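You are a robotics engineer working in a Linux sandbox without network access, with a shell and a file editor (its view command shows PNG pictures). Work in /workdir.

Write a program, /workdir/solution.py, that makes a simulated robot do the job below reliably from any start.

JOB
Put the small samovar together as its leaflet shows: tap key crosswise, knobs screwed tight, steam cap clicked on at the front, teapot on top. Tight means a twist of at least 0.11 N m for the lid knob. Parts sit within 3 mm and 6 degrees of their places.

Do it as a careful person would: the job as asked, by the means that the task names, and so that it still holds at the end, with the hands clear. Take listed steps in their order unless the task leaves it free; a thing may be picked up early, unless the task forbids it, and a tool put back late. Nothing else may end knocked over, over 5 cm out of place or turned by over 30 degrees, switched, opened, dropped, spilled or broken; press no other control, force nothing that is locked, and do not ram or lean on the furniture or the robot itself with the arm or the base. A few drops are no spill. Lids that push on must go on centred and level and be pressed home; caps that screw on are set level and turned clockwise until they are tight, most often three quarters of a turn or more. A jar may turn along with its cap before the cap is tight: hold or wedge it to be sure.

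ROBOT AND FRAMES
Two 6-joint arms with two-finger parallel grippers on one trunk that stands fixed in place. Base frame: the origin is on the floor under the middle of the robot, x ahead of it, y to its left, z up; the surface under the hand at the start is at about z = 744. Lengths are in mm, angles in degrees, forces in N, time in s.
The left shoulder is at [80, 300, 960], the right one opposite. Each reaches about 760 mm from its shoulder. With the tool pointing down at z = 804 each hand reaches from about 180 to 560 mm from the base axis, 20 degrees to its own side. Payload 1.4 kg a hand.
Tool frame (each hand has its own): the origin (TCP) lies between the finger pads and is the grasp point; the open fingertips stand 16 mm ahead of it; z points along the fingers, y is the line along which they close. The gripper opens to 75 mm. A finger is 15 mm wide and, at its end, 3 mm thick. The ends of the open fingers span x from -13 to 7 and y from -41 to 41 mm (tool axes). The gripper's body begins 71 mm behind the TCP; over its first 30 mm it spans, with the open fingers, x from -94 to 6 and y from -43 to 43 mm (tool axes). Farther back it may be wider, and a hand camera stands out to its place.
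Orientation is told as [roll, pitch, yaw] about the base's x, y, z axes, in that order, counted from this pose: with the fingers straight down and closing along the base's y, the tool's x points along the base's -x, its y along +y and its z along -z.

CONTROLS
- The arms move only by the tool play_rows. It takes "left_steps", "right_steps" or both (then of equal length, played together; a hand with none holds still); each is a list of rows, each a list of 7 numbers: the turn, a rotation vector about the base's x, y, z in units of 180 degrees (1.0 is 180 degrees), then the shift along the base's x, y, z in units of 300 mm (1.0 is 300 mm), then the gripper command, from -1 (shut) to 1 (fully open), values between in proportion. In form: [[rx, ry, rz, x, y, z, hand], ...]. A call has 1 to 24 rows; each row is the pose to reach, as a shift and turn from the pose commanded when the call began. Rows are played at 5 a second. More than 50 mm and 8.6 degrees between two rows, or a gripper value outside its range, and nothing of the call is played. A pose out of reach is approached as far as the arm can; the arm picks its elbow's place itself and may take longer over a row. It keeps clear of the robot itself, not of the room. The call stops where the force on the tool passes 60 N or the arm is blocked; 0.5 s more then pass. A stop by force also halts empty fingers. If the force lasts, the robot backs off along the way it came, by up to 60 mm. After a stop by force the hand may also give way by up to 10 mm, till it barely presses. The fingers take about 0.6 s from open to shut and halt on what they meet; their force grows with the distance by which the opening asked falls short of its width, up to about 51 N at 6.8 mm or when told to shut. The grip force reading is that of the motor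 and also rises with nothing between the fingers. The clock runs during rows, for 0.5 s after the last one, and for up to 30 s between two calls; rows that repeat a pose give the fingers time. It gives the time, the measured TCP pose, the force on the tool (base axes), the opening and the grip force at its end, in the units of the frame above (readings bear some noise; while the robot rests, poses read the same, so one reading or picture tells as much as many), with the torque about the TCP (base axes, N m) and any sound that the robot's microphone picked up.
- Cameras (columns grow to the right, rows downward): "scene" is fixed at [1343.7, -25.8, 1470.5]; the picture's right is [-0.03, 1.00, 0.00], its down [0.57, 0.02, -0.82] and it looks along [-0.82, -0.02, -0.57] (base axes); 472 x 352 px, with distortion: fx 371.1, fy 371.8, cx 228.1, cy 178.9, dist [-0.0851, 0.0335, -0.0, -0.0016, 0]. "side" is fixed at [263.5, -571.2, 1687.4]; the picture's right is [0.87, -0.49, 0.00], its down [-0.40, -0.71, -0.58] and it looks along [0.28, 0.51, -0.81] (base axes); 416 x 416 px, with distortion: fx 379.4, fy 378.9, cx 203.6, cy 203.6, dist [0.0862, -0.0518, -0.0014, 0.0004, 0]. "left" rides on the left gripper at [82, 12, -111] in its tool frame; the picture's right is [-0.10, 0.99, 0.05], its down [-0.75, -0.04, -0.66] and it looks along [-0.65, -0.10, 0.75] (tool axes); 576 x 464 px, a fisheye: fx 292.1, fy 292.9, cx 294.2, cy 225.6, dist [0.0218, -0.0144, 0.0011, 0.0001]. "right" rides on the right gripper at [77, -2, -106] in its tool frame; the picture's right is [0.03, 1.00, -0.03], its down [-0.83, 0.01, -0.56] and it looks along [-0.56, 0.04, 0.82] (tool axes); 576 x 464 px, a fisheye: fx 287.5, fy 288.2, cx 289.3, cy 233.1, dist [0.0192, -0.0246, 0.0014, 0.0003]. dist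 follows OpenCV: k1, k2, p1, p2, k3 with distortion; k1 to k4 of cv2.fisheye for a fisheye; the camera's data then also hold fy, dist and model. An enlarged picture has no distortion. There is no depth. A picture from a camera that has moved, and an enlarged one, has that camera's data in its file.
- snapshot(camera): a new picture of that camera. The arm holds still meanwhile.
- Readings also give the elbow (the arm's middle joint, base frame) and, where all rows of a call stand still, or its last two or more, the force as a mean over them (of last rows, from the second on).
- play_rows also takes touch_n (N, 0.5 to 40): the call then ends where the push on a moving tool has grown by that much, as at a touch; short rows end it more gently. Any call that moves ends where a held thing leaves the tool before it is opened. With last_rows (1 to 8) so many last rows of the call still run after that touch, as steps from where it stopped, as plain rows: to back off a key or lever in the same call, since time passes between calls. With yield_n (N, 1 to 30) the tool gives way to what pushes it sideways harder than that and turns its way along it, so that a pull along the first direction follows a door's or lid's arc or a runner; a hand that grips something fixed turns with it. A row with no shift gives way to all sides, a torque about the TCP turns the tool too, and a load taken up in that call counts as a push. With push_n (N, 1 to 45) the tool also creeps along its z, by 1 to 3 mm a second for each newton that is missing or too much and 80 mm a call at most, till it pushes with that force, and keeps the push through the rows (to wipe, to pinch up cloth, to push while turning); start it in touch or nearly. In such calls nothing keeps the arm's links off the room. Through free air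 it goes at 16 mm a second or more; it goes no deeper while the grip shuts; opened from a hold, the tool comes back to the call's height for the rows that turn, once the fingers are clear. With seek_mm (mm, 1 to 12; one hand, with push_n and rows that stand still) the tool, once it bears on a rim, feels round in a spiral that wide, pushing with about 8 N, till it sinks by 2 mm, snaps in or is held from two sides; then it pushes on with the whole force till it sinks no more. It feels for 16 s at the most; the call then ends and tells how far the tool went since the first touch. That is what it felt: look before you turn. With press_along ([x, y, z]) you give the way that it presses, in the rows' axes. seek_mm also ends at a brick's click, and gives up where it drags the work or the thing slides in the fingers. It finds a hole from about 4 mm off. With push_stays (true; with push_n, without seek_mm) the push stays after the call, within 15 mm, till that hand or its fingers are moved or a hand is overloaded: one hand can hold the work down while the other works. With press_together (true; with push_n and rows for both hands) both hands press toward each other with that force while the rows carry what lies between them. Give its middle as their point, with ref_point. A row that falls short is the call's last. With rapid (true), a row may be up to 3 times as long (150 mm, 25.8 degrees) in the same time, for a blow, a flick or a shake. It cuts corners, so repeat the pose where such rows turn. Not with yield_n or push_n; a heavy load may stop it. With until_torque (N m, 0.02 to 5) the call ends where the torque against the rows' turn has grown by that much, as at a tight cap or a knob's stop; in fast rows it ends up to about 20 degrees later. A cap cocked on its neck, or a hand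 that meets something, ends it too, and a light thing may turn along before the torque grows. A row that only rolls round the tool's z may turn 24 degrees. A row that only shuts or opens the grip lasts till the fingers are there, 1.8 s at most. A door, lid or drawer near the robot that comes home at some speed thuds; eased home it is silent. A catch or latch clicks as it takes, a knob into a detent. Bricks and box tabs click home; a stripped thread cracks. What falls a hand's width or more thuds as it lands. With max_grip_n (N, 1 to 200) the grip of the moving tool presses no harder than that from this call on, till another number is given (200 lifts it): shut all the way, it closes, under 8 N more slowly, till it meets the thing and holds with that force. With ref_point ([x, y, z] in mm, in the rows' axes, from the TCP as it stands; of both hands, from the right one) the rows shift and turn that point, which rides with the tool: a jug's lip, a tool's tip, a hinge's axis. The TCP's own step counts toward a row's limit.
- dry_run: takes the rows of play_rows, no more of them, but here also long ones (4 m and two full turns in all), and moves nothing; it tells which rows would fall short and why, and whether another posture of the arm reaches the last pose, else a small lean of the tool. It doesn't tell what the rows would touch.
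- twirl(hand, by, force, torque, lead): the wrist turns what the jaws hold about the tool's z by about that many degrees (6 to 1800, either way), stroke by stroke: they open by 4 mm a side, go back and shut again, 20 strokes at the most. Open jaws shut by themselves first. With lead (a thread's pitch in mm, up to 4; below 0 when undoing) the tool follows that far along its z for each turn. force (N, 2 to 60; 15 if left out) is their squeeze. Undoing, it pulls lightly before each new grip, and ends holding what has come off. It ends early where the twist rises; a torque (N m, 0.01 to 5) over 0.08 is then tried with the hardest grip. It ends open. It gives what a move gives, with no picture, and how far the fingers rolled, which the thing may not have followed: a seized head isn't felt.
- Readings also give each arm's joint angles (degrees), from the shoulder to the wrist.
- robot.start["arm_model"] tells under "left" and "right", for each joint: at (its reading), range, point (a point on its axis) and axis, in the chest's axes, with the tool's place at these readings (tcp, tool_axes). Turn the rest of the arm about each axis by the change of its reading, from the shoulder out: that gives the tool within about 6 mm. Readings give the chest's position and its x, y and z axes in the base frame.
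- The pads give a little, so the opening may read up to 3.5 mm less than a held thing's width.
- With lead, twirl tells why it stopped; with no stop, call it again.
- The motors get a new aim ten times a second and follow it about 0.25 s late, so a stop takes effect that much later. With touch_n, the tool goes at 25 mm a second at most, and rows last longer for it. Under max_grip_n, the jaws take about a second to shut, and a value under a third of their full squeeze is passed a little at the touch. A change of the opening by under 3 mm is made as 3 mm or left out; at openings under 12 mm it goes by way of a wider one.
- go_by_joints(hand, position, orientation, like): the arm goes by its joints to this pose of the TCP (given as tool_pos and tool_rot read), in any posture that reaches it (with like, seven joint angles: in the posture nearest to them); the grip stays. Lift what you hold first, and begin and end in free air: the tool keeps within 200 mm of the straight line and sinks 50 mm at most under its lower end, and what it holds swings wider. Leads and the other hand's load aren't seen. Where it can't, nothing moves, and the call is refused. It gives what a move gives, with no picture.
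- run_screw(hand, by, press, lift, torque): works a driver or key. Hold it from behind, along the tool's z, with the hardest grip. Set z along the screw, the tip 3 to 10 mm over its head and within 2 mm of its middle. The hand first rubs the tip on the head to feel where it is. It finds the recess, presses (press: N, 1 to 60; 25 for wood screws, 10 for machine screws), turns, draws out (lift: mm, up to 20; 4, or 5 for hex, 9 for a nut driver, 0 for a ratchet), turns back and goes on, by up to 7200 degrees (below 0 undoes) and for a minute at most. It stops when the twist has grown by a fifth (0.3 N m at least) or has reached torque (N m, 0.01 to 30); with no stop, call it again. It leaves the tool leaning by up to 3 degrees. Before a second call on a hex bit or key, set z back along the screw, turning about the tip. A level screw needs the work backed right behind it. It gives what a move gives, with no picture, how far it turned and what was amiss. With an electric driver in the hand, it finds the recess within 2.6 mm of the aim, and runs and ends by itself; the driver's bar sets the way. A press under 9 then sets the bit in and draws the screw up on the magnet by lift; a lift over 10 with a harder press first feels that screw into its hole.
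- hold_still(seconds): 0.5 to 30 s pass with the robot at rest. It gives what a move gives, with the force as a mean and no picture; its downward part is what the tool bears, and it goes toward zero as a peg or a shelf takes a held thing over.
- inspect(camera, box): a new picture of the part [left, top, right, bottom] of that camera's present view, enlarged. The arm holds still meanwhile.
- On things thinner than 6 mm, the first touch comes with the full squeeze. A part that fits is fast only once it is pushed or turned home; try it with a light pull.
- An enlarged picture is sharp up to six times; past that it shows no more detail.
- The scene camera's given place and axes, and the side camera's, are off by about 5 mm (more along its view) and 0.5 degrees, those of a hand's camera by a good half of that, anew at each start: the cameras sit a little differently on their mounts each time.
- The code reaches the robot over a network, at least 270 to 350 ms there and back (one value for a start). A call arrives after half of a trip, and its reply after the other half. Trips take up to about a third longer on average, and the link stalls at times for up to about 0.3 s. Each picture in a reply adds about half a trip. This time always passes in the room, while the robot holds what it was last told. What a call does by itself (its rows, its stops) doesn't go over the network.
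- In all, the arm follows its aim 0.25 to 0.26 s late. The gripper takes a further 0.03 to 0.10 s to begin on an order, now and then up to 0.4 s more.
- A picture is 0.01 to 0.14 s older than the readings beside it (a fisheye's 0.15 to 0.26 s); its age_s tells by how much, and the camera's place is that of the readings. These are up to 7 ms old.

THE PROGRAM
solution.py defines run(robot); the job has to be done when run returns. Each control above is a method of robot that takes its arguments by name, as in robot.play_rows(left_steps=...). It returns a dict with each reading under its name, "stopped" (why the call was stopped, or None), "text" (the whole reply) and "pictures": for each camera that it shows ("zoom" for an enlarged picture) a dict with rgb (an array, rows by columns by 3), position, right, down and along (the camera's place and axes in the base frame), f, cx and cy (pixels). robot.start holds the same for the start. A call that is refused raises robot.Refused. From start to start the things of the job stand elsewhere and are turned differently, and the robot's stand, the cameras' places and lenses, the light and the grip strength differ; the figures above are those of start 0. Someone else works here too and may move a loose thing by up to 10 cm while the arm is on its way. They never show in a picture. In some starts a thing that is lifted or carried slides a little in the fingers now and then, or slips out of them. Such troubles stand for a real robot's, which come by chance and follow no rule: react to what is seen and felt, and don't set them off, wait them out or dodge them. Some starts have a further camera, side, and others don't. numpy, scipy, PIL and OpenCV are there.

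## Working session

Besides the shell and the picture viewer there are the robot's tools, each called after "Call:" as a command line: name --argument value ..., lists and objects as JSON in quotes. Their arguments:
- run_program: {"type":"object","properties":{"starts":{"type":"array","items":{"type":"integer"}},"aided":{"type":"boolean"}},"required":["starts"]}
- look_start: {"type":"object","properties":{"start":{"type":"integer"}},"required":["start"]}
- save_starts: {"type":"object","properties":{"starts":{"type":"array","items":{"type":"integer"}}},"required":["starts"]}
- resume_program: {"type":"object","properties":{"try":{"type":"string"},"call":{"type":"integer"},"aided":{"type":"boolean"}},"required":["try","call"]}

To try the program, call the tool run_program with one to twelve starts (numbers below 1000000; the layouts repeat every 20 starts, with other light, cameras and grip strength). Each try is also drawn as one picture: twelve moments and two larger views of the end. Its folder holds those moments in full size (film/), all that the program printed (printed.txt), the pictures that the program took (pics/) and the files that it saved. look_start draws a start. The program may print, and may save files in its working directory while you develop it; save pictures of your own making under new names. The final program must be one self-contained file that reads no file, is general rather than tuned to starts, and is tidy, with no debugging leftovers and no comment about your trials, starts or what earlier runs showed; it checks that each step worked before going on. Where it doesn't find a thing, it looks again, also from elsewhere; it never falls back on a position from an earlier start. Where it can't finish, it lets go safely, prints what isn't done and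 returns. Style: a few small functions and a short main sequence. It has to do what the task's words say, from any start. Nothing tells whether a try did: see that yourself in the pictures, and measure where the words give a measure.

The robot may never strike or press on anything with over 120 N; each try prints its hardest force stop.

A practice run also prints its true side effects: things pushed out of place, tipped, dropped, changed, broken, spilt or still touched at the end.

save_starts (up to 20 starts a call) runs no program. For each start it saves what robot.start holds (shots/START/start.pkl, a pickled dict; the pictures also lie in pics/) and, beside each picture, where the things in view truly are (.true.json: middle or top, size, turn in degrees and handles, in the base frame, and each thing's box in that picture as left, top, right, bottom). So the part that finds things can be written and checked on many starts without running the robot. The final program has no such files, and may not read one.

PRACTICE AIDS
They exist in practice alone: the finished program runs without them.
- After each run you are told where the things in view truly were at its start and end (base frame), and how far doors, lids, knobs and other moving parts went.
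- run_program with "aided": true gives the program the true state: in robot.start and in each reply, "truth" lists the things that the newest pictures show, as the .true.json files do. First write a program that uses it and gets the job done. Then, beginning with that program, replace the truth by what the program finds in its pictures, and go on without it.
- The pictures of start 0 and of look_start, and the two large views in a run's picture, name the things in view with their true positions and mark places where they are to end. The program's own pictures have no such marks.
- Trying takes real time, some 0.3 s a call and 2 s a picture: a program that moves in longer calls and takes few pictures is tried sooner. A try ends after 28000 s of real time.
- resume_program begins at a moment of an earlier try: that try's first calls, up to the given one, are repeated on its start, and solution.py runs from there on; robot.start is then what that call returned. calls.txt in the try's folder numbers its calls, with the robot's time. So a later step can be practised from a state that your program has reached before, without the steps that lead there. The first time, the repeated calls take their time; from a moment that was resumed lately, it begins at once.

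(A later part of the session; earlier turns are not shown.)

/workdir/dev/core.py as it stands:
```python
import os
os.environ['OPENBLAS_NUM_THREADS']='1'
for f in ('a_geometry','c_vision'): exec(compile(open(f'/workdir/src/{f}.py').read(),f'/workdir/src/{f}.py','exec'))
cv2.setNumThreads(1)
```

```bash
cd /workdir && cat src/f_plan.py src/g_sight.py
```

```text
# ---------------------------------------------------------------- planning

LEANS = np.arange(-70, 101, 5)
PLAY = 14.0
TRUNK = Shape(box((-130, 150), (-420, 420), (880, 920)), rod((0, 0, 900), (0, 0, 1500), 45),
              *[rod((60, y, 900), (60, y, 1020), 55) for y in (-300, 300)])


@lru_cache(None)
def hand_balls(opening):
    """Rows of (x, y, z, radius) that cover the hand, with a margin that grows away from the fingertips."""
    balls = [(-44, 0, z, 35) for z in (-100, -133, -166)] + [(x, 5, -122, 12) for x in (0, 25, 50, 70)] + [(88, 5, -116, 21)]
    balls += [(x, y * max(27, opening / 2 + 5), -69, 19) for x in (-78, -44, -10) for y in (-1, -0.33, 0.33, 1)]
    for z, back, thick, count in [(14, -7, 3, 3), (8, -12, 4, 3), (0, -19, 5, 4), (-13, -30, 7, 4), (-28, -47, 12, 4),
                                  (-46, -80, 19, 5)]:
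        balls += [(x, side * (opening + thick) / 2, z, thick / 2)
                  for x in np.linspace(back + thick / 2, 5.5 - thick / 2, count) for side in (-1, 1)]
    balls = np.array(balls, float)
    balls[:, 3] += 0.03 * norm(balls[:, :3], axis=1)
    return balls


def distance_of(points, radii, obstacles):
    """For each row of balls: how far the nearest one is from the obstacles, up to 30 mm."""
    result = np.full(points.shape[:2], 30.0)
    for shape, T in obstacles:
        near = np.nonzero(norm(points - apply(T, shape.centre), axis=2) < shape.radius + 30 + radii)
        if len(near[0]):
            distance = shape.distance(apply(inv(T), points[near]), 75) - radii[near[1]]
            result[near] = np.minimum(result[near], distance)
    return result.min(1)


def clearance(bench, arm, poses, opening, obstacles, load=None):
    """For each tool pose: how far the arm and its load keep from the obstacles, and how far from the table."""
    balls = hand_balls(round(opening))
    if load:
        balls = np.vstack([balls, np.c_[apply(arm.hold, load.shape.balls[:, :3]), load.shape.balls[:, 3]]])
    points = balls[:, :3] @ poses[:, :3, :3].transpose(0, 2, 1) + poses[:, None, :3, 3]
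    links = [[0.75, 0.25, 0], [0.5, 0.5, 0], [0.25, 0.75, 0], [0, 1, 0], [0, 0.5, 0.5]] @ posture(arm.base, poses)[1]
    points, radii = np.concatenate([points, links], 1), np.r_[balls[:, 3], np.full(5, 42.0)]
    return np.c_[distance_of(points, radii, obstacles), (points[..., 2] - radii).min(1) - bench.level]


def route(bench, arm, goal):
    """A clear path from the tool to a goal, through poses drawn at random where the straight way is barred."""
    obstacles, rng = bench.obstacles(), bench.rng
    if arm.held is bench.key and not bench.lid.seated:
        obstacles.append((Shape(rod((0, 0, 100), (0, 0, 500), 50)), bench.body.pose))

    def apart(poses, T):
        cosine = ((poses[..., :3, :3] * T[:3, :3]).sum((-1, -2)) - 1) / 2
        return np.hypot(norm(poses[..., :3, 3] - T[:3, 3], axis=-1), 120 * np.arccos(np.clip(cosine, -1, 1)))

    def margins(poses):
        return np.c_[clearance(bench, arm, poses, arm.opening, obstacles, arm.held), posture(arm.base, poses)[0]]

    def free(poses):
        near_ends = [m - 1.5 + apart(poses, T)[:, None] * [0.12, 0.25, 0.02] for m, T in zip(at_ends, ends)]
        return (margins(poses) >= np.minimum(np.minimum(*near_ends), [18, 75, 4])).all(1)

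    def drawn():
        T, spread = straight[int(np.clip(rng.uniform(-0.3, 1.3), 0, 0.999) * len(straight))], rng.uniform(15, 110)
        at = T[:3, 3] + spread * (rng.normal(size=3) + 0.7 * UP)
        if rng.random() < 0.3:
            return aimed(heading(at - arm.base) + rng.normal(0, 25), rng.uniform(10, 70), at)
        return pose(T[:3, :3] @ rot([0, rng.normal(0, 0.2 * spread), 0]), at)

    ends = np.array([arm.pose, goal])
    at_ends, straight = margins(ends), glide(ends, arm.base)
    if free(straight).all():
        return straight
    for count in (150, 500):
        nodes = np.array([drawn() for _ in range(count)])
        nodes = np.concatenate([ends, nodes[free(nodes)]])
        to_go, queue, reached = apart(nodes, goal), [(0.0, 0.0, 0, [])], set()
        for _ in range(5 * count):
            while queue and queue[0][2] in reached:
                heapq.heappop(queue)
            if not queue:
                break
            _, length, k, before = heapq.heappop(queue)
            if before and not free(glide(nodes[[before[-1], k]], arm.base, 12, 5)).all():
                continue
            if k == 1:
                return glide(nodes[before + [k]], arm.base)
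            reached.add(k)
            for i, step in enumerate(apart(nodes, nodes[k])):
                heapq.heappush(queue, (length + step + 1.3 * to_go[i], length + step, i, before + [k]))
    raise Trouble("no clear way for the arm")


@lru_cache(None)
def grasps(thing):
    """The kinds of grasp, as rows of (width, lean, cost), and for each kind the tool's poses in the thing's frame."""
    kinds, poses = [], []
    for (height, width, turns), depth, lean in itertools.product(thing.grips, thing.pad_depths, LEANS):
        kinds.append((width, lean, ((lean - 25) / 40) ** 2 + (depth - thing.pad_depths[0]) / 3))
        poses.append([aimed(turn, lean, height * UP) @ shift(1.5, 0, -depth) for turn in turns])
    return np.array(kinds), np.array(poses)


def backed_off(T, width, distance):
    """Tool poses drawn back from a grasp: sideways where the thing leaves the fingers no play, else up and back."""
    way = UP - T[..., :3, 2] if width + PLAY / 2 < WIDE_OPEN else 0.5 * UP + unit(T[..., :3, 0] * [1, 1, 0])
    T = T.copy()
    T[..., :3, 3] += distance * unit(way)
    return T


def awkwardness(bench, arm, thing, T, tools, width, rise):
    """How awkward it is to come to a thing at pose T, or to raise it from there, with each of some tool poses."""
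    stops = np.stack([tools, backed_off(tools, width, 22), backed_off(tools, width, 55), raised(tools, rise)], 1)
    room = posture(arm.base, stops)[0].min(1)
    floor = min(apply(T, thing.shape.corners)[:, 2].min(), bench.level + BOARD_TOP) - bench.level
    opening, cost = min(width + PLAY, WIDE_OPEN), np.full(len(tools), np.inf)
    usable = np.flatnonzero(room > 3)
    usable = usable[clearance(bench, arm, tools[usable], opening, [])[:, 1] > floor - 1]
    if len(usable):
        others = bench.obstacles([thing])
        near = clearance(bench, arm, tools[usable], opening, others + [(thing.shape, T)]) - [0, floor - 2]
        usable, near = usable[near.min(1) > -4], near.min(1)[near.min(1) > -4]
        far = clearance(bench, arm, stops[usable, 1:].reshape(-1, 4, 4), opening, others)[:, 0].reshape(-1, 3)
        clear = np.minimum(near, (far - [1, 6, 1]).min(1))
        sideways = wrap(heading(tools[usable, :3, 1].T) - 90 - heading(T[:3, 3] - arm.base))
        cost[usable] = (np.maximum(20 - room[usable], 0) / 11) ** 2 + (np.maximum(5 - clear, 0) / 3) ** 2 + (sideways / 90) ** 2
        if len(thing.tilts) > 1:
            spot, eyes = apply(T, thing.depth * UP), (tools[usable] @ arm.mount)[:, None, :3, 3]
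            sight = spot + np.linspace(0.15, 0.8, 9)[:, None] * (eyes - spot)
            cost[usable] += np.clip((8 - distance_of(sight, np.zeros(9), others)) / 4, 0, 4)
    return cost


def grasp_costs(bench, thing, T, rise):
    """The awkwardness of each grasp of a thing at pose T, by arm, kind and turn."""
    kinds, poses = grasps(thing)
    costs = np.zeros((2, *poses.shape[:2]))
    for (k, arm), width in itertools.product(enumerate(bench.arms), set(kinds[:, 0])):
        tools = T @ poses[kinds[:, 0] == width]
        cost = awkwardness(bench, arm, thing, T, tools.reshape(-1, 4, 4), width, rise)
        costs[k, kinds[:, 0] == width] = cost.reshape(tools.shape[:2])
    return costs


class Move:
    """One carrying of a thing: the arm, its grasp and the grasp's width, and the stopover it leads to, if any."""

    def __init__(self, bench, thing, taking, leaving, stopover=None):
        kinds, poses = grasps(thing)
        costs = taking + (leaving if thing.period == 360 else leaving.min(2, keepdims=True)) + kinds[:, 2:]
        costs = costs + thing.failures * np.random.default_rng(thing.failures).uniform(0, 2, (2, len(kinds), 1))
        arm, kind, turn = np.unravel_index(costs.argmin(), costs.shape)
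        self.cost, self.arm, self.grasp, self.width = costs.min(), bench.arms[arm], poses[kind, turn], kinds[kind, 0]
        self.lean, self.stopover = kinds[kind, 1], stopover


def stopovers(bench, thing):
    """Poses in which a thing may be set down for a new grasp."""
    here, middle = thing.pose, thing.centre
    others = bench.obstacles([thing], with_boards=False)
    turned = [moved(here, np.r_[middle - apply(pose(rot(turn * UP), middle), [0, 0, 0]), 0, 0, turn]) for turn in range(30, 360, 30)]
    poses = [shift(*(middle - apply(T, thing.shape.centre))) @ T for T in turned if thing.period or here[2, 2] < 0.9]
    if here[2, 2] < 0.9 and thing is not bench.key:
        poses += [pose(at=place) for place in bench.free_places(thing)]
    balls = thing.shape.balls
    poses = [T for T in poses if distance_of(apply(T, balls[:, :3])[None], balls[:, 3], others)[0] > 3]
    if thing is bench.key:
        poses += [thing.goal @ spin(turn) for turn in (-90, -60, -30, 30, 60)]
    return poses


def plan(bench, thing):
    """The next move of a part: to its seat, or to a stopover if no one grasp suits both ends."""
    taking, seating = grasp_costs(bench, thing, thing.pose, 30), grasp_costs(bench, thing, thing.goal, thing.depth + 25)
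    best = Move(bench, thing, taking, seating)
    if best.cost > 7:
        for T in stopovers(bench, thing):
            between = grasp_costs(bench, thing, T, 30)
            move = Move(bench, thing, taking, between, T)
            move.cost += Move(bench, thing, between, seating).cost + 3
            best = min(best, move, key=lambda m: m.cost)
    if best.cost > 40:
        raise Trouble("no grasp is in reach")
    return best


def plan_turn(bench, thing):
    """The grasp by which a seated part is best turned a little."""
    costs = grasp_costs(bench, thing, thing.pose, 0)
    return Move(bench, thing, costs, np.zeros_like(costs))


def plan_strokes(bench, knob):
    """The grasp from which a knob is best turned clockwise, with the angle of a stroke."""
    costs, moves = grasp_costs(bench, knob, knob.pose, 0), []
    for sweep in (40, 60, 90, 120):
        ahead = [np.roll(costs, k, 2) for k in range(sweep // 10 + 1)]
        moves.append(Move(bench, knob, 0.7 * costs + np.mean(ahead, 0) + 0.3 * np.max(ahead, 0) + 240 / sweep, np.zeros_like(costs)))
        moves[-1].sweep = sweep
    return min(moves, key=lambda move: move.cost)


def steadying(bench, thing, force):
    """A push on a part that points into the samovar's foot, so that it keeps the samovar from sliding and tipping."""
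    return force * unit(0.3 * (bench.body.pose[:3, 3] - thing.centre) - 130 * UP)


def plan_press(bench, cap):
    """The grasp in which the joints give way least when the cap is pressed hard."""
    costs = grasp_costs(bench, cap, cap.pose, 0)
    for k, kind, turn in np.argwhere(costs < 30):
        base, tool = bench.arms[k].base, cap.pose @ grasps(cap)[1][kind, turn]
        angles = yielding(base, tool, cap.centre, steadying(bench, cap, 40))
        costs[k, kind, turn] += (norm(angles) / 10) ** 2 + max(8 - posture(base, bent(base, tool, angles))[0], 0)
    return Move(bench, cap, costs, np.zeros_like(costs))


# ---------------------------------------------------------------- finding things

FAIR, GOOD = 0.25, 0.42


def in_sight(picture, points):
    """The pixels of some points, and which of the points the picture shows."""
    pixels = picture.project(points)
    seen = ((pixels > 0) & (pixels < picture.size - 1)).all(1)
    for shape, place in picture.blockers:
        seen[seen] = ~shape.hides(apply(inv(place), points[seen]), apply(inv(place), picture.pose[:3, 3]))
    return np.round(pixels).astype(int), seen


def tinted(picture, thing, pixels):
    return TINTS[thing.tint](*picture.rgb[pixels[:, 1], pixels[:, 0]].T.astype(float))


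def likeness(picture, thing, T):
    """From 0 to 1: how much of a thing would be in sight at this pose, and how far the picture has its colour there."""
    centre = apply(T, thing.shape.centre)
    if norm(centre - picture.pose[:3, 3]) > 500 and any(norm(centre - place) < 15 for place in thing.not_at):
        return 0.0
    pixels, seen = in_sight(picture, apply(T, thing.shape.core.skin))
    return min(tinted(picture, thing, pixels[seen]).sum() / len(seen) / 0.7, 1.0)


def resting_spread(T, height=0.8):
    """How far the pose of a thing that rests on the table may be from one that was guessed."""
    return [30, 30, height, 1.5, 1.5, 30] if T[2, 2] > 0.99 else [30, 30, max(height, 2.5), 10, 10, 20]


def search(bench, picture, thing, middle, reach, height=0.8):
    """The best fit of a thing that rests, in any of its ways, within reach of a point of the table."""
    picture, shape = bench.blocked(picture, thing), bench.figure(thing)
    cell = max(0.14 * norm(picture.pose[:3, 3] - middle), shape.radius)
    count = int(np.ceil(2 * reach / cell))
    steps = (np.arange(count) - (count - 1) / 2) * 2 * reach / count
    places = [np.r_[middle[:2] + [x, y], bench.level + BOARD_TOP * bool(thing.grips)] for x in steps for y in steps]
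    best = Fit(np.eye(4))
    for tilt in thing.tilts:
        period = 360 if tilt else 0 if shape.marks else thing.period
        guesses = [thing.resting(tilt, turn, place) for place in places for turn in np.arange(0, period or 1, 15)]
        starts = []
        for T, _ in candidates(picture, shape.core, guesses, 1.2 * reach / count, level=True)[:200]:
            if len(starts) < 8 and likeness(picture, thing, T) > 0.5:
                starts.append(2 * [bench.grounded(thing, T, picture.pose[:3, 3])])
        fit = locate([picture], shape, starts, lambda T: resting_spread(T, height), 180,
                     lambda f: f.match * likeness(picture, thing, f.pose))
        fit.match *= likeness(picture, thing, fit.pose)
        best = max(best, fit, key=lambda f: f.match)
    return best


def view_of(bench, camera, point, radius):
    """An enlarged picture from a fixed camera."""
    lens = bench.fixed[camera]
    picture = enlarge(bench.robot, camera, lens, apply(inv(lens.pose), point), radius)
    picture.pose[:3, 3], picture.blockers = lens.pose[:3, 3], [(TRUNK, np.eye(4))]
    return picture


def find_samovar(bench):
    """Finds the samovar, and with it the table's height. The fixed cameras' places are made to agree on it."""
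    fits, middle, first = {}, np.array([460.0, -50.0, bench.level + 60]), bench.body.pose is None
    height = 12 if first else 0.8
    for camera in bench.fixed:
        rough = search(bench, view_of(bench, camera, middle, 360), bench.body, middle, 270, height)
        if rough.match > 0.1:
            place = apply(rough.pose, BODY.core.centre)
            fits[camera] = search(bench, view_of(bench, camera, place, 150), bench.body, place, 50, height)
    best = max(fits.values(), key=lambda f: f.match, default=Fit(np.eye(4)))
    if best.match > FAIR:
        bench.update(bench.body, upright(best.pose, BODY))
    elif first:
        raise Trouble("the samovar is not to be seen")
    if first:
        bench.level = best.pose[2, 3]
        for camera, fit in fits.items():
            bench.fixed[camera].pose[:3, 3] += gap(fit.pose, best.pose)[:3] * (fit.match > FAIR)


def find_board(bench, board, side):
    """Finds the blue board on one side of the samovar by its colour, then by its edges."""
    middle = np.r_[bench.body.pose[:2, 3] + [0, 300 * side], bench.level + BOARD_TOP]
    steps = np.arange(-260, 261, 4.0)
    grid = middle + np.array([(x, y, 0) for y in steps for x in steps])
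    votes, pictures = np.zeros(len(grid), np.float32), []
    for camera in bench.fixed:
        pictures.append(bench.blocked(view_of(bench, camera, middle, 300), board))
        pixels, seen = in_sight(pictures[-1], grid)
        votes[seen] += tinted(pictures[-1], board, pixels[seen]) - 0.25
    found = []
    for turn in range(-180, 0, 3):
        inside = (abs(apply(spin(-turn), grid - middle)[:, :2]) < [102, 135]).all(1)
        scores = cv2.filter2D(votes.reshape(len(steps), -1), -1, np.float32(inside).reshape(len(steps), -1),
                              borderType=cv2.BORDER_CONSTANT)
        found.append((scores.max(), turn, scores.argmax()))
    _, turn, k = max(found)
    T = pose(rot(turn * UP), grid[k] - BOARD_TOP * UP)
    board.pose = refine(pictures[:1], board.shape, T, T, [5, 5, 0.5, 0.2, 0.2, 2], (3, 2, 1.5, 1)).pose


def upright(T, shape):
    """A pose stood upright about the shape's middle."""
    return about(apply(T, shape.centre), rotvec(swing(T[:3, 2], UP))) @ T


def see(bench, arm, thing, reach=8.0, turns=0, detail=None, anchor=True):
    """Looks at a standing thing with a hand's camera. With anchor that puts the hand's pose right, else the thing's.

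    reach and turns tell how far it may be from where it is thought to be; detail is a ball to enlarge as well.
    """
    shape, standing = bench.figure(thing), thing.pose[2, 2] > 0.98
    pictures = [bench.blocked(arm.look(thing.centre, 0.9 * shape.radius + reach), thing)]
    twists = (0,) if standing or not turns else (0, -14, 14, 166, 180, 194)
    guesses = [about(thing.centre, twist * UP) @ thing.pose for twist in twists]
    spread = np.r_[np.full(3, reach), 3, 3, 5] if standing else np.r_[np.full(3, reach), 3 + np.full(3, min(turns, 7))]
    fit, before = fit_near(pictures[0], shape, guesses, reach, spread, turns * standing), arm.pose
    if fit.match < FAIR:
        return fit
    if detail:
        pictures.append(bench.blocked(arm.look(apply(fit.pose @ inv(thing.pose), detail[0]), detail[1]), thing))
        fit = refine(pictures, shape, explore(pictures, shape, fit.pose, fit.pose, spread, 2.5), fit.pose, spread, (1.5, 1.0), 400)
    if standing:
        doubt = np.linalg.inv(fit.information + np.diag(1 / spread ** 2))[3:5, 3:5]
        arm.learn_level(fit.pose[:3, 2], 6 * doubt + 0.15 * np.eye(2))
        for picture in pictures:
            picture.move(arm.pose @ inv(before))
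        T = arm.pose @ inv(before) @ fit.pose
        fit = refine(pictures, shape, T, upright(T, shape), [reach, reach, reach, 0.3, 0.3, 5], (1.5, 1.0), 400)
    step = anchor * (apply(thing.pose, shape.core.centre) - apply(fit.pose, shape.core.centre))
    if norm(arm.offset + step) > 40:
        step[:2] = 0
    arm.offset = arm.offset + step
    bench.update(thing, shift(*step) @ fit.pose)
    return fit


def see_held(bench, arm, reach=3.0):
    """Looks at the thing in a hand and notes how it sits between the fingers."""
    thing, tool = arm.held, arm.pose
    picture = bench.blocked(arm.look(apply(tool @ arm.hold, thing.shape.centre), 0.9 * thing.shape.radius + reach + 4), thing)
    axes = np.kron(np.eye(2), tool[:3, :3])
    spread = axes @ np.diag([reach, 1.5, reach, 2, 4 + reach / 2, 2]) ** 2 @ axes.T
    pivots = (0, -10, 10) if reach > 5 else (0,)
    fit = fit_near(picture, thing.shape, [tool @ pose(rot([0, a, 0])) @ arm.hold for a in pivots], reach, spread)
    if fit.match > FAIR:
        arm.hold = inv(arm.pose) @ fit.pose
    return fit


def find(bench, thing):
    """Finds a loose part with the fixed cameras: where it was last, or by its board."""
    best = Fit(np.eye(4))
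    for place, camera in itertools.product([thing.home.pose[:3, 3], *thing.last_near], bench.fixed):
        place = np.r_[place[:2], bench.level]
        if (camera, *place) not in bench.views:
            bench.views[(camera, *place)] = view_of(bench, camera, place, 200)
        best = max(best, search(bench, bench.views[(camera, *place)], thing, place, 175), key=lambda f: f.match)
        if best.match > GOOD:
            break
    if best.match > (GOOD if thing.sure else FAIR):
        thing.pose, thing.sure = best.pose, best.match > GOOD
    return best


def find_nearby(bench, arm, thing, place, reach):
    """Looks for a loose part near a place with a hand's camera. Tells whether it is there."""
    place = np.r_[place[:2], bench.level + BOARD_TOP]
    fit = search(bench, arm.look(place, reach + thing.shape.radius), thing, place, reach, 5)
    if fit.match > GOOD - 0.07:
        thing.pose = fit.pose
    return thing.pose is fit.pose


def survey(bench):
    """Finds everything on the table, the large things first."""
    bench.views.clear()
    find_samovar(bench)
    for board, side in zip(bench.boards, (1, -1)):
        find_board(bench, board, side)
    for thing in sorted(bench.parts, key=lambda t: -t.shape.radius):
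        if not thing.seated and not bench.holder(thing):
            find(bench, thing)
```

```bash
cd /workdir && cat src/c_vision.py; cat dev/models.py; cat dev/params.json | tr -d ' \n' | cut -c1-3000
```

```text
# ---------------------------------------------------------------- pictures

class Lens:
    """A camera's data: turns points in the camera's axes into pixels."""

    def __init__(self, data):
        u, _, v = np.linalg.svd(np.array([data["right"], data["down"], data["along"]], float).T)
        self.pose = pose(u @ v, data["position"])
        self.focal = np.array([data["f"], data.get("fy", data["f"])])
        self.middle = np.array([data["cx"], data["cy"]])
        self.size = np.array(data["rgb"].shape[1::-1])
        self.model, self.dist = data.get("model"), data.get("dist")

    def pixels(self, points):
        if self.model == "fisheye":
            r = norm(points[..., :2], axis=-1, keepdims=True) + 1e-9
            angle = np.arctan2(r, points[..., 2:])
            flat = points[..., :2] / r * angle * np.polyval([*self.dist[3::-1], 1], np.minimum(angle, 1.5) ** 2)
        else:
            flat = points[..., :2] / np.maximum(points[..., 2:], 1e-3)
            if self.model == "radial":
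                r2 = np.minimum((flat ** 2).sum(-1, keepdims=True), 1)
                flat = flat * (1 + self.dist[0] * r2 + self.dist[1] * r2 ** 2)
        return flat * self.focal + self.middle


class Picture(Lens):
    """An enlarged picture. Its pose is the camera's in the frame in which things are fitted."""

    def __init__(self, data):
        super().__init__(data)
        self.rgb = data["rgb"]
        self.blockers, self.riders = [], 0
        self._fields = {}

    def project(self, points):
        return self.pixels(apply(inv(self.pose), points))

    def move(self, change):
        """Moves the camera, and with it the first blockers, which ride on its hand."""
        self.pose = change @ self.pose
        self.blockers = [(shape, change @ T if k < self.riders else T) for k, (shape, T) in enumerate(self.blockers)]

    def rays(self, pixels):
        flat = (np.asarray(pixels, float) - self.middle) / self.focal
        return unit(np.concatenate([flat, np.ones_like(flat[..., :1])], -1)) @ self.pose[:3, :3].T

    def scale(self, point):
        """Pixels to the millimetre at a point."""
        return self.focal[0] / max(apply(inv(self.pose), point)[2], 1)

    @cached_property
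    def tones(self):
        return 20 * np.sqrt(self.rgb.astype(np.float32) + 12)

    @cached_property
    def smooth(self):
        return cv2.GaussianBlur(self.tones, (0, 0), 0.9)

    def field(self, step):
        """How clear an edge is at each pixel and which way it runs, as a doubled angle, in a picture step times smaller."""
        if step not in self._fields:
            small = cv2.GaussianBlur(self.tones, (0, 0), 0.5 + 0.6 * step)[::step, ::step]
            gx, gy = cv2.Sobel(small, -1, 1, 0) / 8, cv2.Sobel(small, -1, 0, 1) / 8
            xx, yy, xy = (cv2.GaussianBlur((a * b).sum(2), (0, 0), 0.6) for a, b in ((gx, gx), (gy, gy), (gx, gy)))
            around = cv2.dilate(xx + yy, np.ones((5, 5), np.uint8))
            self._fields[step] = np.dstack([xx - yy, 2 * xy]) / (0.6 * (xx + yy) + 0.4 * around + 12)[..., None]
        return self._fields[step]


def outline(picture, shape, T, count=300):
    """About count evenly spread points on the lines of a shape that show in a picture, and the lines' directions."""
    eye = apply(inv(T), picture.pose[:3, 3])
    e = shape.edges
    view = eye - (e[:, :3] + e[:, 3:6]) / 2
    faces = ((e[:, 6:9] * view).sum(1) > 0).astype(int) + ((e[:, 9:12] * view).sum(1) > 0)
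    rows = np.flatnonzero(np.where(faces == 2, e[:, 13], (faces == 1) * e[:, 12]))
    ends = picture.project(apply(T, e[rows, :6].reshape(-1, 2, 3)))
    length = norm(np.diff(np.clip(ends, -20, picture.size + 20), axis=1)[:, 0], axis=1)
    length *= ((ends.max(1) > 0) & (ends.min(1) < picture.size)).all(1)
    total = np.cumsum(length)
    if not len(total) or total[-1] < 10:
        return np.zeros((0, 3)), np.zeros((0, 3))
    marks = np.arange(0.5, total[-1], max(total[-1] / count / 1.5, 2.0))
    k = np.searchsorted(total, marks)
    a, b = e[rows[k], :3], e[rows[k], 3:6]
    points = b + (a - b) * ((total[k] - marks) / length[k])[:, None]
    pixels = picture.project(apply(T, points))
    keep = ((pixels > 3) & (pixels < picture.size - 4)).all(1)
    for other, place in [(shape, T), *picture.blockers]:
        if keep.any():
            keep[keep] = ~other.hides(apply(inv(place) @ T, points[keep]), apply(inv(place), picture.pose[:3, 3]))
    return points[keep], unit(b - a)[keep]


def normals(picture, T, points, ways):
    """Where outline points lie in a picture, and the outline's normals there."""
    pixels = picture.project(apply(T, points))
    along = unit(picture.project(apply(T, points + 0.1 * ways)) - pixels)
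    return pixels, along[:, ::-1] * [1, -1]


def edges_across(picture, pixels, across, reach):
    """The offsets along each normal, and at each offset how clear an edge peaks there and just where."""
    offsets = np.arange(-reach - 2, reach + 3)
    grid = (pixels[:, None] + offsets[:, None] * across[:, None]).astype(np.float32)
    along = (across[:, None, ::-1] * [1, -1]).astype(np.float32)
    strips = [cv2.remap(picture.smooth, grid + s * along, None, cv2.INTER_LINEAR, borderMode=cv2.BORDER_REPLICATE)
              for s in (-2, 0, 2)]
    strip = sum(strips) / 3
    slope = norm(strip[:, 2:] - strip[:, :-2], axis=2) / 2
    sideways = norm(strips[2] - strips[0], axis=2)[:, 2:-2] / 4
    before, peak, after = slope[:, :-2], slope[:, 1:-1], slope[:, 2:]
    clear = peak ** 2 / (peak ** 2 + 6 + 6 * sideways ** 2) * ((peak >= before) & (peak > after) & (peak > 1))
    return offsets[2:-2] + 0.5 * (after - before) / np.maximum(2 * peak - before - after, 1e-3) * (clear > 0), clear


def slopes(picture, T, points, pixels, across):
    """By how many pixels each part of a step would move the outline points along their normals."""
    world = apply(T, points)
    slope = np.stack([((picture.project(world + 0.01 * e) - pixels) * across).sum(1) / 0.01 for e in np.eye(3)], 1)
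    return np.c_[slope, np.radians(np.cross(world - T[:3, 3], slope))]


def trust_in(clear, off, width):
    return clear / (1 + (off / width) ** 2) ** 2


def pull(picture, T, points, ways, width):
    """For each outline point: how far off its likeliest edge lies, how far to trust that, and how a step would move it."""
    pixels, across = normals(picture, T, points, ways)
    offsets, clear = edges_across(picture, pixels, across, int(2.5 * width) + 1)
    likely = trust_in(clear, offsets, width)
    best = np.arange(len(points)), likely.argmax(1)
    return offsets[best], likely[best], slopes(picture, T, points, pixels, across)


class Fit:
    """A fitted pose, how well the outline matches (0 to 1), how many points it has and how closely they fix the pose."""

    def __init__(self, T, match=0.0, points=0, information=np.zeros((6, 6))):
        self.pose, self.match, self.points, self.information = T, match, points, information


def firmness(spread):
    return np.diag(1 / np.square(spread)) if np.ndim(spread) == 1 else np.linalg.inv(spread)


def explore(pictures, shape, T, prior, spread, scatter):
    """The best of many quick fits that begin at poses round T, with outlines scattered by about so many pixels."""
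    reach, stiffness, tables = int(6 * scatter) + 4, firmness(spread), []
    for picture in pictures:
        points, ways = outline(picture, shape, T, 320 // len(pictures))
        if len(points) > 5:
            pixels, across = normals(picture, T, points, ways)
            tables.append((*edges_across(picture, pixels, across, reach), slopes(picture, T, points, pixels, across)))
    if not tables:
        return T
    offsets, clear, slope = map(np.concatenate, zip(*tables))
    each, grid, squares = np.arange(len(slope)), np.arange(-reach, reach + 1), slope[:, :, None] * slope[:, None]
    steps = np.random.default_rng(0).multivariate_normal(np.zeros(6), np.linalg.inv(squares.mean(0) / scatter ** 2 + stiffness), 120)
    steps *= np.linspace(0, 1, len(steps))[:, None] ** 0.3
    for width in np.geomspace(0.7 * scatter + 0.6, 1.3, 3):
        likeliest = (clear[:, None] * np.float32(trust_in(1, grid - grid[:, None], width))).argmax(2)
        for _ in range(3):
            at = steps @ slope.T
            edge = each, likeliest[each, np.clip(np.round(at).astype(int) + reach, 0, 2 * reach)]
            off, strain = offsets[edge] - at, gap(T, prior) - steps
            trust = trust_in(clear[edge], off, width)
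            weight = trust / (2.5 * width) ** 2
            steps += np.linalg.solve(np.tensordot(weight, squares, 1) + stiffness, ((weight * off) @ slope + strain @ stiffness)[..., None])[..., 0]
    return moved(T, steps[(trust.mean(1) - 0.003 * (strain @ stiffness * strain).sum(1)).argmax()])


def refine(pictures, shape, T, prior, spread, widths=(4, 2.5, 1.5, 1.0), count=300):
    """Moves a pose till the shape's outline lies on the pictures' edges; spread tells how far prior may be off."""
    stiffness = firmness(spread)
    for width in widths:
        lines = [(p, *outline(p, shape, T, count)) for p in pictures]
        lines = [line for line in lines if len(line[1]) > 5]
        if not lines:
            return Fit(T)
        for _ in range(4):
            off, trust, slope = map(np.concatenate, zip(*(pull(p, T, points, ways, width) for p, points, ways in lines)))
            weighted = slope.T * trust / (2.5 * width) ** 2
            information = weighted @ slope
            T = moved(T, np.linalg.solve(information + stiffness, weighted @ off + stiffness @ gap(T, prior)))
    return Fit(T, trust.mean(), len(trust), information)


def slide(picture, shape, T, reach, grain):
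    """Slides a shape's outline over a picture by up to reach mm, in steps of about grain mm.

    Gives the score of every shift, and a function that tells which pixel the shape's centre has after a shift.
    """
    centre = apply(T, shape.centre)
    step = int(np.clip(round(grain * picture.scale(centre)), 1, 8))
    r = int(np.clip(reach * picture.scale(centre), step, picture.size.max()) / step)
    points, ways = outline(picture, shape, T, 110)
    scores = np.zeros((2 * r + 1, 2 * r + 1), np.float32)
    if len(points) > 12:
        pixels, across = normals(picture, T, points, ways)
        field = picture.field(step)
        first, second = (np.pad(field[..., k], r + 1) for k in (0, 1))
        for (u, v), (x, y) in zip(np.round(pixels / step).astype(int) + 1, across.astype(np.float32)):
            window = slice(v, v + 2 * r + 1), slice(u, u + 2 * r + 1)
            scores += first[window] * (x * x - y * y) + second[window] * (2 * x * y)
        scores /= len(points) + 8
    return scores, picture.project(centre) + step * (np.moveaxis(np.indices(scores.shape)[::-1], 0, -1) - r)


def peaks(scores, count):
    """The places of the highest local maxima."""
    rows, columns = np.nonzero((scores >= cv2.dilate(scores, np.ones((5, 5), np.uint8))) & (scores > 0))
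    order = np.argsort(-scores[rows, columns])[:count]
    return list(zip(rows[order], columns[order]))


def best_turn(picture, shape, T, turns):
    """Turns a pose about its own axis, within a range, till the shape's marks lie on the picture's edges."""
    def score(turn):
        points, ways = outline(picture, shape.marks, T @ spin(turn), 70)
        return pull(picture, T @ spin(turn), points, ways, 2.5)[1].sum() / (len(points) + 10) if len(points) else 0

    def matched_length(U):
        points, ways = outline(picture, shape.marks, U, 3000)
        return (pull(picture, U, points, ways, 1.0)[1] - 0.2).sum() if len(points) else 0

    step = np.clip(np.degrees(4 / picture.scale(T[:3, 3]) / shape.radius), 0.8, 3)
    angles = np.arange(-turns, turns, step)
    tops = [T @ spin(angles[k]) for _, k in peaks(np.array([[score(a) for a in angles]], np.float32), 6)]
    return max([refine([picture], shape, U, U, [2, 2, 2, 1, 1, 2], (2, 1.2)).pose for U in tops] or [T], key=matched_length)


def candidates(picture, shape, guesses, reach, level):
    """Poses near the guessed ones at which the outline may lie, each with its guess, the likeliest first.

    With level, they keep the guesses' heights; else their distances from the camera.
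    """
    found, eye = [], picture.pose[:3, 3]
    for T in guesses:
        scores, pixels = slide(picture, shape, T, reach, shape.radius / 40)
        line = apply(T, shape.centre) - eye
        for place in peaks(scores, 3):
            ray = picture.rays(pixels[place])
            turn = swing(line, ray)
            change = shift(*(ray * line[2] / ray[2] - line)) if level else pose(turn, eye - turn @ eye)
            found.append((scores[place], change @ T, change @ T if level else T))
    found.sort(key=lambda f: -f[0])
    return [(start, guess) for score, start, guess in found if score > 0.5 * found[0][0]]


def locate(pictures, shape, starts, spread, turns=0, merit=lambda fit: fit.match * fit.points / (fit.points + 10)):
    """The best fit of a shape from some candidates; spread gives how far a guess may be off."""
    fits = [(refine(pictures[:1], shape.core if turns > 30 else shape, start, guess, spread(guess), (5, 3, 2), 160), guess)
            for start, guess in starts]
    if not fits:
        return Fit(np.eye(4))
    best, guess = max(fits, key=lambda f: merit(f[0]))
    scatter = np.clip(0.02 * shape.radius * pictures[0].scale(best.pose[:3, 3]), 1.5, 5)
    T = rough = explore(pictures[:1], shape.core if turns > 30 else shape, best.pose, guess, spread(guess), scatter)
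    if shape.marks and turns:
        T = best_turn(pictures[0], shape, rough, turns)
        guess = guess @ spin(gap(rough, T)[5])
    T = explore(pictures, shape, T, guess, spread(guess), max(scatter / 2, 1.5))
    return refine(pictures, shape, T, guess, spread(guess), (1.5, 1.0), 400)


def fit_near(picture, shape, guesses, reach, spread, turns=0, grain=0.05):
    """The best fit of a shape within reach of any guessed pose; grain is the share by which its distance is varied."""
    line = apply(guesses[0], shape.centre) - picture.pose[:3, 3]
    count = int(0.7 * reach / (grain * norm(line)))
    guesses = [shift(*(grain * k * line)) @ T for T in guesses for k in range(-count, count + 1)]
    starts = candidates(picture, shape.core if turns > 30 else shape, guesses, reach, level=False)
    return locate([picture], shape, starts[:6], lambda _: spread, turns)


def enlarge(robot, camera, lens, point, radius):
    """An enlarged picture of a ball, whose middle is given in the camera's axes."""
    sideways = unit(np.cross([0, 1, 0], point))
    rim = lens.pixels(point + radius * np.array([sideways, -sideways, *np.outer([1, -1], unit(np.cross(point, sideways)))]))
    half = np.clip((rim.max(0) - rim.min(0)) / 2, lens.size.min() / 14, lens.size.min() * 0.4)
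    middle = np.clip((rim.max(0) + rim.min(0)) / 2, half, lens.size - half)
    corners = np.round(np.r_[middle - half, middle + half]).astype(int).tolist()
    return Picture(robot.inspect(camera=camera, box=corners)["pictures"]["zoom"])
import sys; sys.path.insert(0,'/workdir/dev')
from core import *
import json
P0=dict(
 knob=dict(r0=8.5,z1=12,r1=11.72,z2=16.5,z3=30.5,r2=7.2,z4=34.2,rb=4,z5=34.8,rh=3.1,rc=4.1),
 cap=dict(r=9.37,z1=14,r2=2,z2=18.75),
 key=dict(r0=3.8,z0=3.5,r1=5.7,z1=20,rc=9.3,z2=23.5,rn=4,t=3.1,zb=25.5,xa=14,za=37,xb=16.2,zc=42,xc=13.3,zd=52.5,ze=57.8,hx=7.3,hz=42.3,hz2=50,hr=3),
 lid=dict(R=70.3,z1=6,z2=8.5,zm=12.5,rg=33,rg2=32.2,zg2=14.2,zg=14.5,rc=23.5,zc=14.6,zt=32,ri=21.3,rb=19.9,sx=51.5,sr=2.9,sz=23.5,vy=48,vr=5.5,vz=21,vh=3),
 crown=dict(r0=26,z1=17,R=36,z2=28,zt=38,ra=32.5,rb=30.5,zb=36,zl=31.5,rl=27,rm=21.5,zm=17,ri=20,zi=15.5),
 pot=dict(zb=15,zc=25,zd=35,ze=44,r0=28,z0=7,ra=26,rb=34.5,rc=38.3,rd=37.5,re=32.5,zn=50,rn=23.4,zt=60,rr=21.2,ri=19,rs=38.3,zs=27,ss=6.3,
          hx1=28,hz1=48,hx2=45,hz2=51,hx3=56,hz3=44,hx4=57,hz4=28,hx5=49,hz5=19,hx6=34,hz6=18,hr=4,sx1=35,sz1=22,sx2=51,sz2=28,sx3=57,sz3=42,sx4=61,sz4=55,sr1=7.5,sr2=5.5,sr3=4.2,sr4=3),
 potlid=dict(r0=18.3,z1=7,R=23.4,z2=9.3,zm=13.5,rk0=5,zk0=16,rk=7.5,zk1=23,zk2=26.5,rk3=4,zt=30),
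 body=dict(zt=150,R=72.5,Ri=66,zr=143,Rw=71.5,rb3=70,rb2=63,rb1=47,zn1=43,rn=27,zn0=30,rf=46,zp=17,rc=19,zc=199,rct=17.5,rcd=16,hw=54,zp0=12,
           ty=100,tr=11.5,tz=85,tz1=57,tr1=9,tz0=52,thc=7,th=6,pz=71,pr=6.5,sy=127,sr=4.5,sz=48,hx=97.5,hz=138,hr=8,hl=28,zb1=135,zb2=103),
)
def knob(p): return Shape(Lathe([(0,11),(p.rh,11,0),(p.rh,1),(p.rc,0),(p.r0,0),(p.r0,p.z1,1),(p.r1,p.z2,0),(p.r1,p.z3),(p.r2,p.z4),(p.rb,p.z4,0),(p.rb,p.z5),(0,p.z5)]))
def cap(p): return Shape(Lathe([(0,0),(p.r,0),(p.r,p.z1),(p.r2,p.z2,0),(0,p.z2)]))
def key(p):
    side=[(p.xa,p.za),(p.xb,p.zc),(p.xc,p.zd)]
    poly=[(0,p.zb),(0,p.ze)]+side+[(-x,z) for x,z in side]
    return Shape(Lathe([(0,0),(p.r0,0),(p.r1,p.z0,0),(p.r1,p.z1),(p.rc,p.z1),(p.rc,p.z2),(p.rn,p.z2),(p.rn,p.zb+4,0),(0,p.zb+4)]),
                 Hull([(x,y,z) for x,z in poly for y in (-p.t,p.t)]))
def lid(p):
    return Shape(Lathe([(p.rb,p.zc-3,0),(62,5,0),(62,0,0),(65,0),(65,p.z1,0),(p.R,p.z1),(p.R,p.z2),(52,p.zm,0),(p.rg,p.zg,1),(p.rg2,p.zg2,1),(p.rc,p.zc,0),(p.rc,p.zt),(p.ri,p.zt),(p.rb,p.zt-1.4)],sides=64),
      marks=[*[Lathe([(0,11),(p.sr,11,0),(p.sr,p.sz-p.sc,0),(p.sr2,p.sz),(0,p.sz)],(s*p.sx,0,0),sides=20) for s in(-1,1)],
      Lathe([(0,12),(p.vr,12,0),(p.vr,p.vz-p.vc,0),(p.vr2,p.vz,1),(p.vh,p.vz,1),(0,p.vz)],(0,-p.vy,0),sides=24)])
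def crown(p): return Shape(Lathe([(p.ri,0),(p.r0,0),(p.r0,p.z1),(p.R,p.z2),(p.R,p.zt),(p.ra,p.zt),(p.rb,p.zb),(p.rb,p.zl,0),(p.rl,p.zl),(p.rm,p.zm),(p.ri,p.zi,1)],sides=48))
def pot(p):
    spots=[]
    for k in range(10):
        a=np.radians(36*k); d=np.array([np.cos(a),np.sin(a),0]); spots.append(Lathe([(0,-1),(p.ss,-1,0),(p.ss,0),(0,0)],d*p.rs+p.zs*UP,d,16))
    return Shape(Lathe([(0,0),(p.r0,0),(p.r0,p.z0),(p.ra,p.z0+.3,0),(p.rb,p.zb,0),(p.rc,p.zc,0),(p.rd,p.zd,0),(p.re,p.ze,0),(p.rn,p.zn,1),(p.rn,p.zt),(p.rr,p.zt,1),(p.ri,p.zt-1,1),(p.ri,48,0),(0,48)],sides=48),marks=[*spots,
      *tube([(getattr(p,f'hx{i}'),0,getattr(p,f'hz{i}'),p.hr) for i in range(1,7)]),*tube([(-getattr(p,f'sx{i}'),0,getattr(p,f'sz{i}'),getattr(p,f'sr{i}')) for i in range(1,5)])])
def potlid(p): return Shape(Lathe([(0,0),(p.r0,0),(p.r0,p.z1),(p.R,p.z1),(p.R,p.z2),(14,p.zm,0),(p.rk0,p.zk0,1),(p.rk,p.zk1,1),(p.rk,p.zk2),(p.rk3,p.zt),(0,p.zt)]))
P0['body']=dict(zt=150,R=72.5,Ri=66,zr=143,Rw=70.5,rb3=69,zb3=88,rb2=62,zb2=66,rb1=46,zb1=50,zn1=43,rn=26,zn0=32,rf=46,zp=17,zf=19,rc=19,zc=199.2,rct=17.5,zct=197,rcd=16,hw=54,zp0=12,
   ty=100,tr=11.4,tz=85,tz1=59,tr1=9,tz0=55,thc=7.2,th=6,thz=84,pz=73,pr=6,cr=7.1,cy=84,sy=128,sr=4.7,sz=51,dy=116.5,dr=5.8,hx=97.3,hz=138,hr=8.2,hl=28,ba=103,bb=134,Rb=72,bw=1.2,zi=84,fx=46,fr=10.5)
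def body(p):
    band=lambda z:[(p.Rw,z-1,0),(p.Rb,z,1),(p.Rw,z+p.bw,1)]
    bend=[(0,-p.dy-(p.sy-p.dy)*np.sin(a),p.pz-(p.sy-p.dy)*(1-np.cos(a)),p.sr) for a in np.radians([0,30,60,90])]
    return Shape(Lathe([(0,p.zp-1),(p.rf,p.zp-1,0),(p.rf,p.zf),(p.rn+4,p.zn0-5,0),(p.rn,p.zn0,1),(p.rn,p.zn1,1),(p.rb1,p.zb1,0),(p.rb2,p.zb2,0),(p.rb3,p.zb3,0),*band(p.ba),*band(p.bb),(p.Rw,p.zt),(p.Ri,p.zt),(p.Ri,p.zi+15,0),(50,p.zi,0),(0,p.zi)],sides=64),
      Lathe([(0,79),(p.rc,79,0),(p.rc,p.zct,0),(p.rct,p.zc),(p.rcd,p.zc,1),(0,p.zc)]),
      marks=[box((-p.hw,p.hw),(-p.hw,p.hw),(p.zp0,p.zp)),
      Lathe([(0,p.tz0),(p.tr1,p.tz0),(p.tr1,p.tz1,0),(p.tr,p.tz1),(p.tr,p.tz),(p.thc,p.tz),(p.th,p.thz),(p.th,62,0),(0,62)],(0,-p.ty,0)),
      rod((0,-58,p.pz),(0,-p.cy-1,p.pz),p.pr,ends=0),rod((0,-p.cy,p.pz),(0,-p.ty+8,p.pz),p.cr),rod((0,-p.ty-8,p.pz),(0,-p.dy,p.pz),p.dr),
      *tube(bend),Lathe([(0,p.sz),(p.sr,p.sz),(p.sr,bend[-1][2],0),(0,bend[-1][2])],(0,-p.sy,0),sides=24),
      *[rod((s*p.hx,-p.hl,p.hz),(s*p.hx,p.hl,p.hz),p.hr) for s in(-1,1)]])
from types import SimpleNamespace as NS
def params():
    P={k:dict(v) for k,v in P0.items()}
    if os.path.exists('/workdir/dev/params.json'):
        for k,v in json.load(open('/workdir/dev/params.json')).items():
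            if k in P: P[k].update({a:b for a,b in v.items() if a in P[k]})
    return P
def build(n,p): return globals()[n](NS(**p))
NAME=dict(knob='lid knob',cap='steam cap',key='tap key',lid='small samovar lid',crown='samovar crown',pot='spotted teapot',potlid='spotted teapot lid',body='small samovar')
def true_poses(n,t,shape):
    c=np.array(t['centre'],float)
    if t.get('tilt',0)<3:
        R=rot(t['yaw']*UP); off={'body':[0,-29.5,0],'pot':[-1.5,0,0]}.get(n,[0,0,0]); p=c-R@off; p[2]=t['foot_top_z'][0]
        return [pose(R,p)]
    o=[]
    for a in range(0,360,15):
        for r in ([0] if n!='key' else [0,90]):
            R=rot(a*UP)@rot([0,t['tilt'],0])@rot(r*UP); o.append(pose(R,c-R@shape.centre))
    return o
def draw(pic,items,crop=None,size=480):
    k=size/max(pic.rgb.shape[:2]); im=cv2.resize(pic.rgb,None,fx=k,fy=k,interpolation=cv2.INTER_AREA if k<1 else cv2.INTER_CUBIC)
    for shape,T in items:
        P,W=outline(pic,shape,T,350)
        if not len(P): continue
        off,tr,_=pull(pic,T,P,W,1.0)
        for q,t in zip(pic.project(apply(T,P)),tr):
            cv2.circle(im,tuple(int(x) for x in np.round(((q+.5)*k-.5)*16)),14,(0,255,0) if t>.3 else (255,0,255),-1,cv2.LINE_AA,4)
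    return im
P0['fingers']=dict(za=15.5,xa=4.5,ba=-5,ta=2.5, zb=-9,xb=6.6,bb=-29,tb=6,ib=1, xc=6.8,bc=-47,tc=12,ic=3, xd=7,td=20.5)
def fingers(p,opening=75):
    L=[(p.za,p.xa,p.ba,p.ta,0),(p.zb,p.xb,p.bb,p.tb,p.ib),(-28,p.xc,p.bc,p.tc,p.ic),(-52,p.xd,-88,p.td,8)]
    S=[]
    for s in(-1,1):
        for a,b in zip(L,L[1:]):
            S.append(Hull([(x,s*(opening/2+y),z) for z,x0,x1,t,i in(a,b) for x,y in((x0,0),(x0,t),(x1,t),(x1,i))]))
    sh=Shape(*S,bulk=[box((-94,7),(-opening/2-21,opening/2+21),(-66,-53))]); e=sh.edges
    keep=(abs(e[:,2]-e[:,5])>1)|(e[:,2]>p.za-.1)
    keep&=np.einsum('ij,ij->i',e[:,6:9],e[:,9:12])<.95
    sh.edges=e[keep]
    return sh
def build(n,p,*a): return globals()[n](NS(**p),*a)
def blockers(e):
    if e['cam'] not in HANDS: return []
    h=e['cam']; T=pose(Rotation.from_euler('xyz',e['st'][h+'_tool_rot'],degrees=True).as_matrix()@np.diag([-1.,1,-1]),e['st'][h+'_tool_pos'])
    return [(build('fingers',params()['fingers'],e['st'][h+'_opening']),T)]

P0['board']=dict(X=105,Y=135,w=6,rx=51,ry=-89,R=16.4,rc=7.5,rb=6.3)
def board(p,ring=0):
    S=[box((-p.X,p.X),(-p.Y,p.Y),(0,9)),*[box((s*p.X,s*(p.X-p.w)),(-p.Y,p.Y),(8,12)) for s in(-1,1)]]
    if ring: S.append(Lathe([(p.rb,8,0),(p.R,8,0),(p.R,30),(p.rc,30),(p.rb,28.8)],(p.rx,p.ry,0),sides=32))
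    return Shape(*S)
def joint(p,which):
    d=vars(p); L,B=(f(NS(**{k[2:]:v for k,v in d.items() if k[:2]==c})) for f,c in((lid,'l.'),(body,'b.')))
    if which=='lid': return L
    if which=='body': return B
    if which=='covered': return Shape(*B.plain,marks=B.marked,bulk=[Placed(s,shift(z=d['l.seat'])) for s in L.solids])
    return Shape(*L.plain,*[Placed(s,shift(z=-d['l.seat'])) for s in B.plain],marks=L.marked)
P0['lid'].update(seat=145.5,sc=1.,sr2=2.,vr2=4.3,vc=1.2)
{"fingers":{"za":15.5,"xa":4.209,"ba":-7.432,"ta":2.923,"zb":-14.02,"xb":6.6,"bb":-31.652,"tb":6.361,"ib":0.499,"xc":6.8,"bc":-47.0,"tc":11.959,"ic":3.0,"xd":7.0,"td":21.642},"body":{"zt":151.877,"R":70.32,"Ri":63.432,"zr":147.0,"Rw":70.258,"rb3":69.839,"zb3":86.199,"rb2":62.381,"zb2":65.244,"rb1":45.108,"zb1":50.675,"zn1":43.0,"rn":26.847,"zn0":30.371,"rf":45.987,"zp":17.568,"zf":17.564,"rc":18.922,"zc":199.0,"rct":16.99,"zct":195.648,"rcd":15.761,"hw":53.842,"zp0":11.327,"ty":102.044,"tr":11.541,"tz":85.594,"tz1":61.485,"tr1":8.801,"tz0":55.883,"thc":7.278,"th":6.275,"thz":84.465,"pz":72.626,"pr":5.986,"cr":7.082,"cy":86.982,"sy":129.871,"sr":4.607,"sz":49.257,"dy":117.694,"dr":5.378,"hx":98.262,"hz":135.966,"hr":7.164,"hl":24.901,"ba":107.373,"bb":137.324,"Rb":71.412,"bw":0.872,"zi":84.0,"fx":46.0,"fr":10.5},"knob":{"r0":8.346,"z1":11.827,"r1":11.3,"z2":16.744,"z3":30.581,"r2":6.889,"z4":34.544,"rb":3.841,"z5":35.366,"rh":3.249,"rc":4.272},"cap":{"r":9.37,"z1":13.845,"r2":3.103,"z2":18.758},"key":{"r0":4.215,"z0":3.199,"r1":5.928,"z1":20.0,"rc":9.405,"z2":23.205,"rn":3.663,"t":3.024,"zb":23.953,"xa":14.891,"za":37.573,"xb":16.402,"zc":41.859,"xc":13.212,"zd":52.659,"ze":57.8,"hx":7.3,"hz":42.3,"hz2":50.0,"hr":3.0},"lid":{"R":70.3,"z1":6.0,"z2":9.028,"zm":12.5,"rg":33.521,"rg2":32.294,"zg2":14.024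,"zg":14.162,"rc":24.407,"zc":13.912,"zt":30.985,"ri":21.535,"rb":20.019,"sx":52.713,"sr":2.808,"sz":22.948,"vy":47.886,"vr":5.401,"vz":21.104,"vh":2.885,"seat":146.039,"sc":1.409,"sr2":1.983,"vr2":4.473,"vc":0.941},"crown":{"r0":24.652,"z1":15.937,"R":36.0,"z2":28.762,"zt":37.873,"ra":32.407,"rb":30.391,"zb":35.774,"zl":30.956,"rl":26.442,"rm":21.5,"zm":17.0,"ri":21.34,"zi":15.826},"pot":{"zb":16.332,"zc":25.123,"zd":35.157,"ze":41.624,"r0":27.495,"z0":7.637,"ra":26.481,"rb":35.581,"rc":39.072,"rd":36.748,"re":34.003,"zn":48.756,"rn":22.979,"zt":60.226,"rr":21.206,"ri":19.402,"rs":37.727,"zs":28.579,"ss":5.558,"hx1":28.685,"hz1":45.755,"hx2":45.564,"hz2":49.409,"hx3":57.308,"hz3":43.604,"hx4":57.345,"hz4":28.794,"hx5":47.855,"hz5":19.448,"hx6":33.421,"hz6":17.405,"hr":3.703,"sx1":34.422,"sz1":21.404,"sx2":50.69,"sz2":28.232,"sx3":54.851,"sz3":41.728,"sx4":58.556,"sz4":54.109,"sr1":7.156,"sr2":5.36,"sr3":4.239,"sr4":3.555},"potlid":{"r0":19.127,"z1":7.165,"R":23.4,"z2":9.193,"zm":13.5,"rk0":5.548,"zk0":15.772,"rk":7.393,"zk1":23.674,"zk2":27.039,"rk3":3.927,"zt":30.129}}
```

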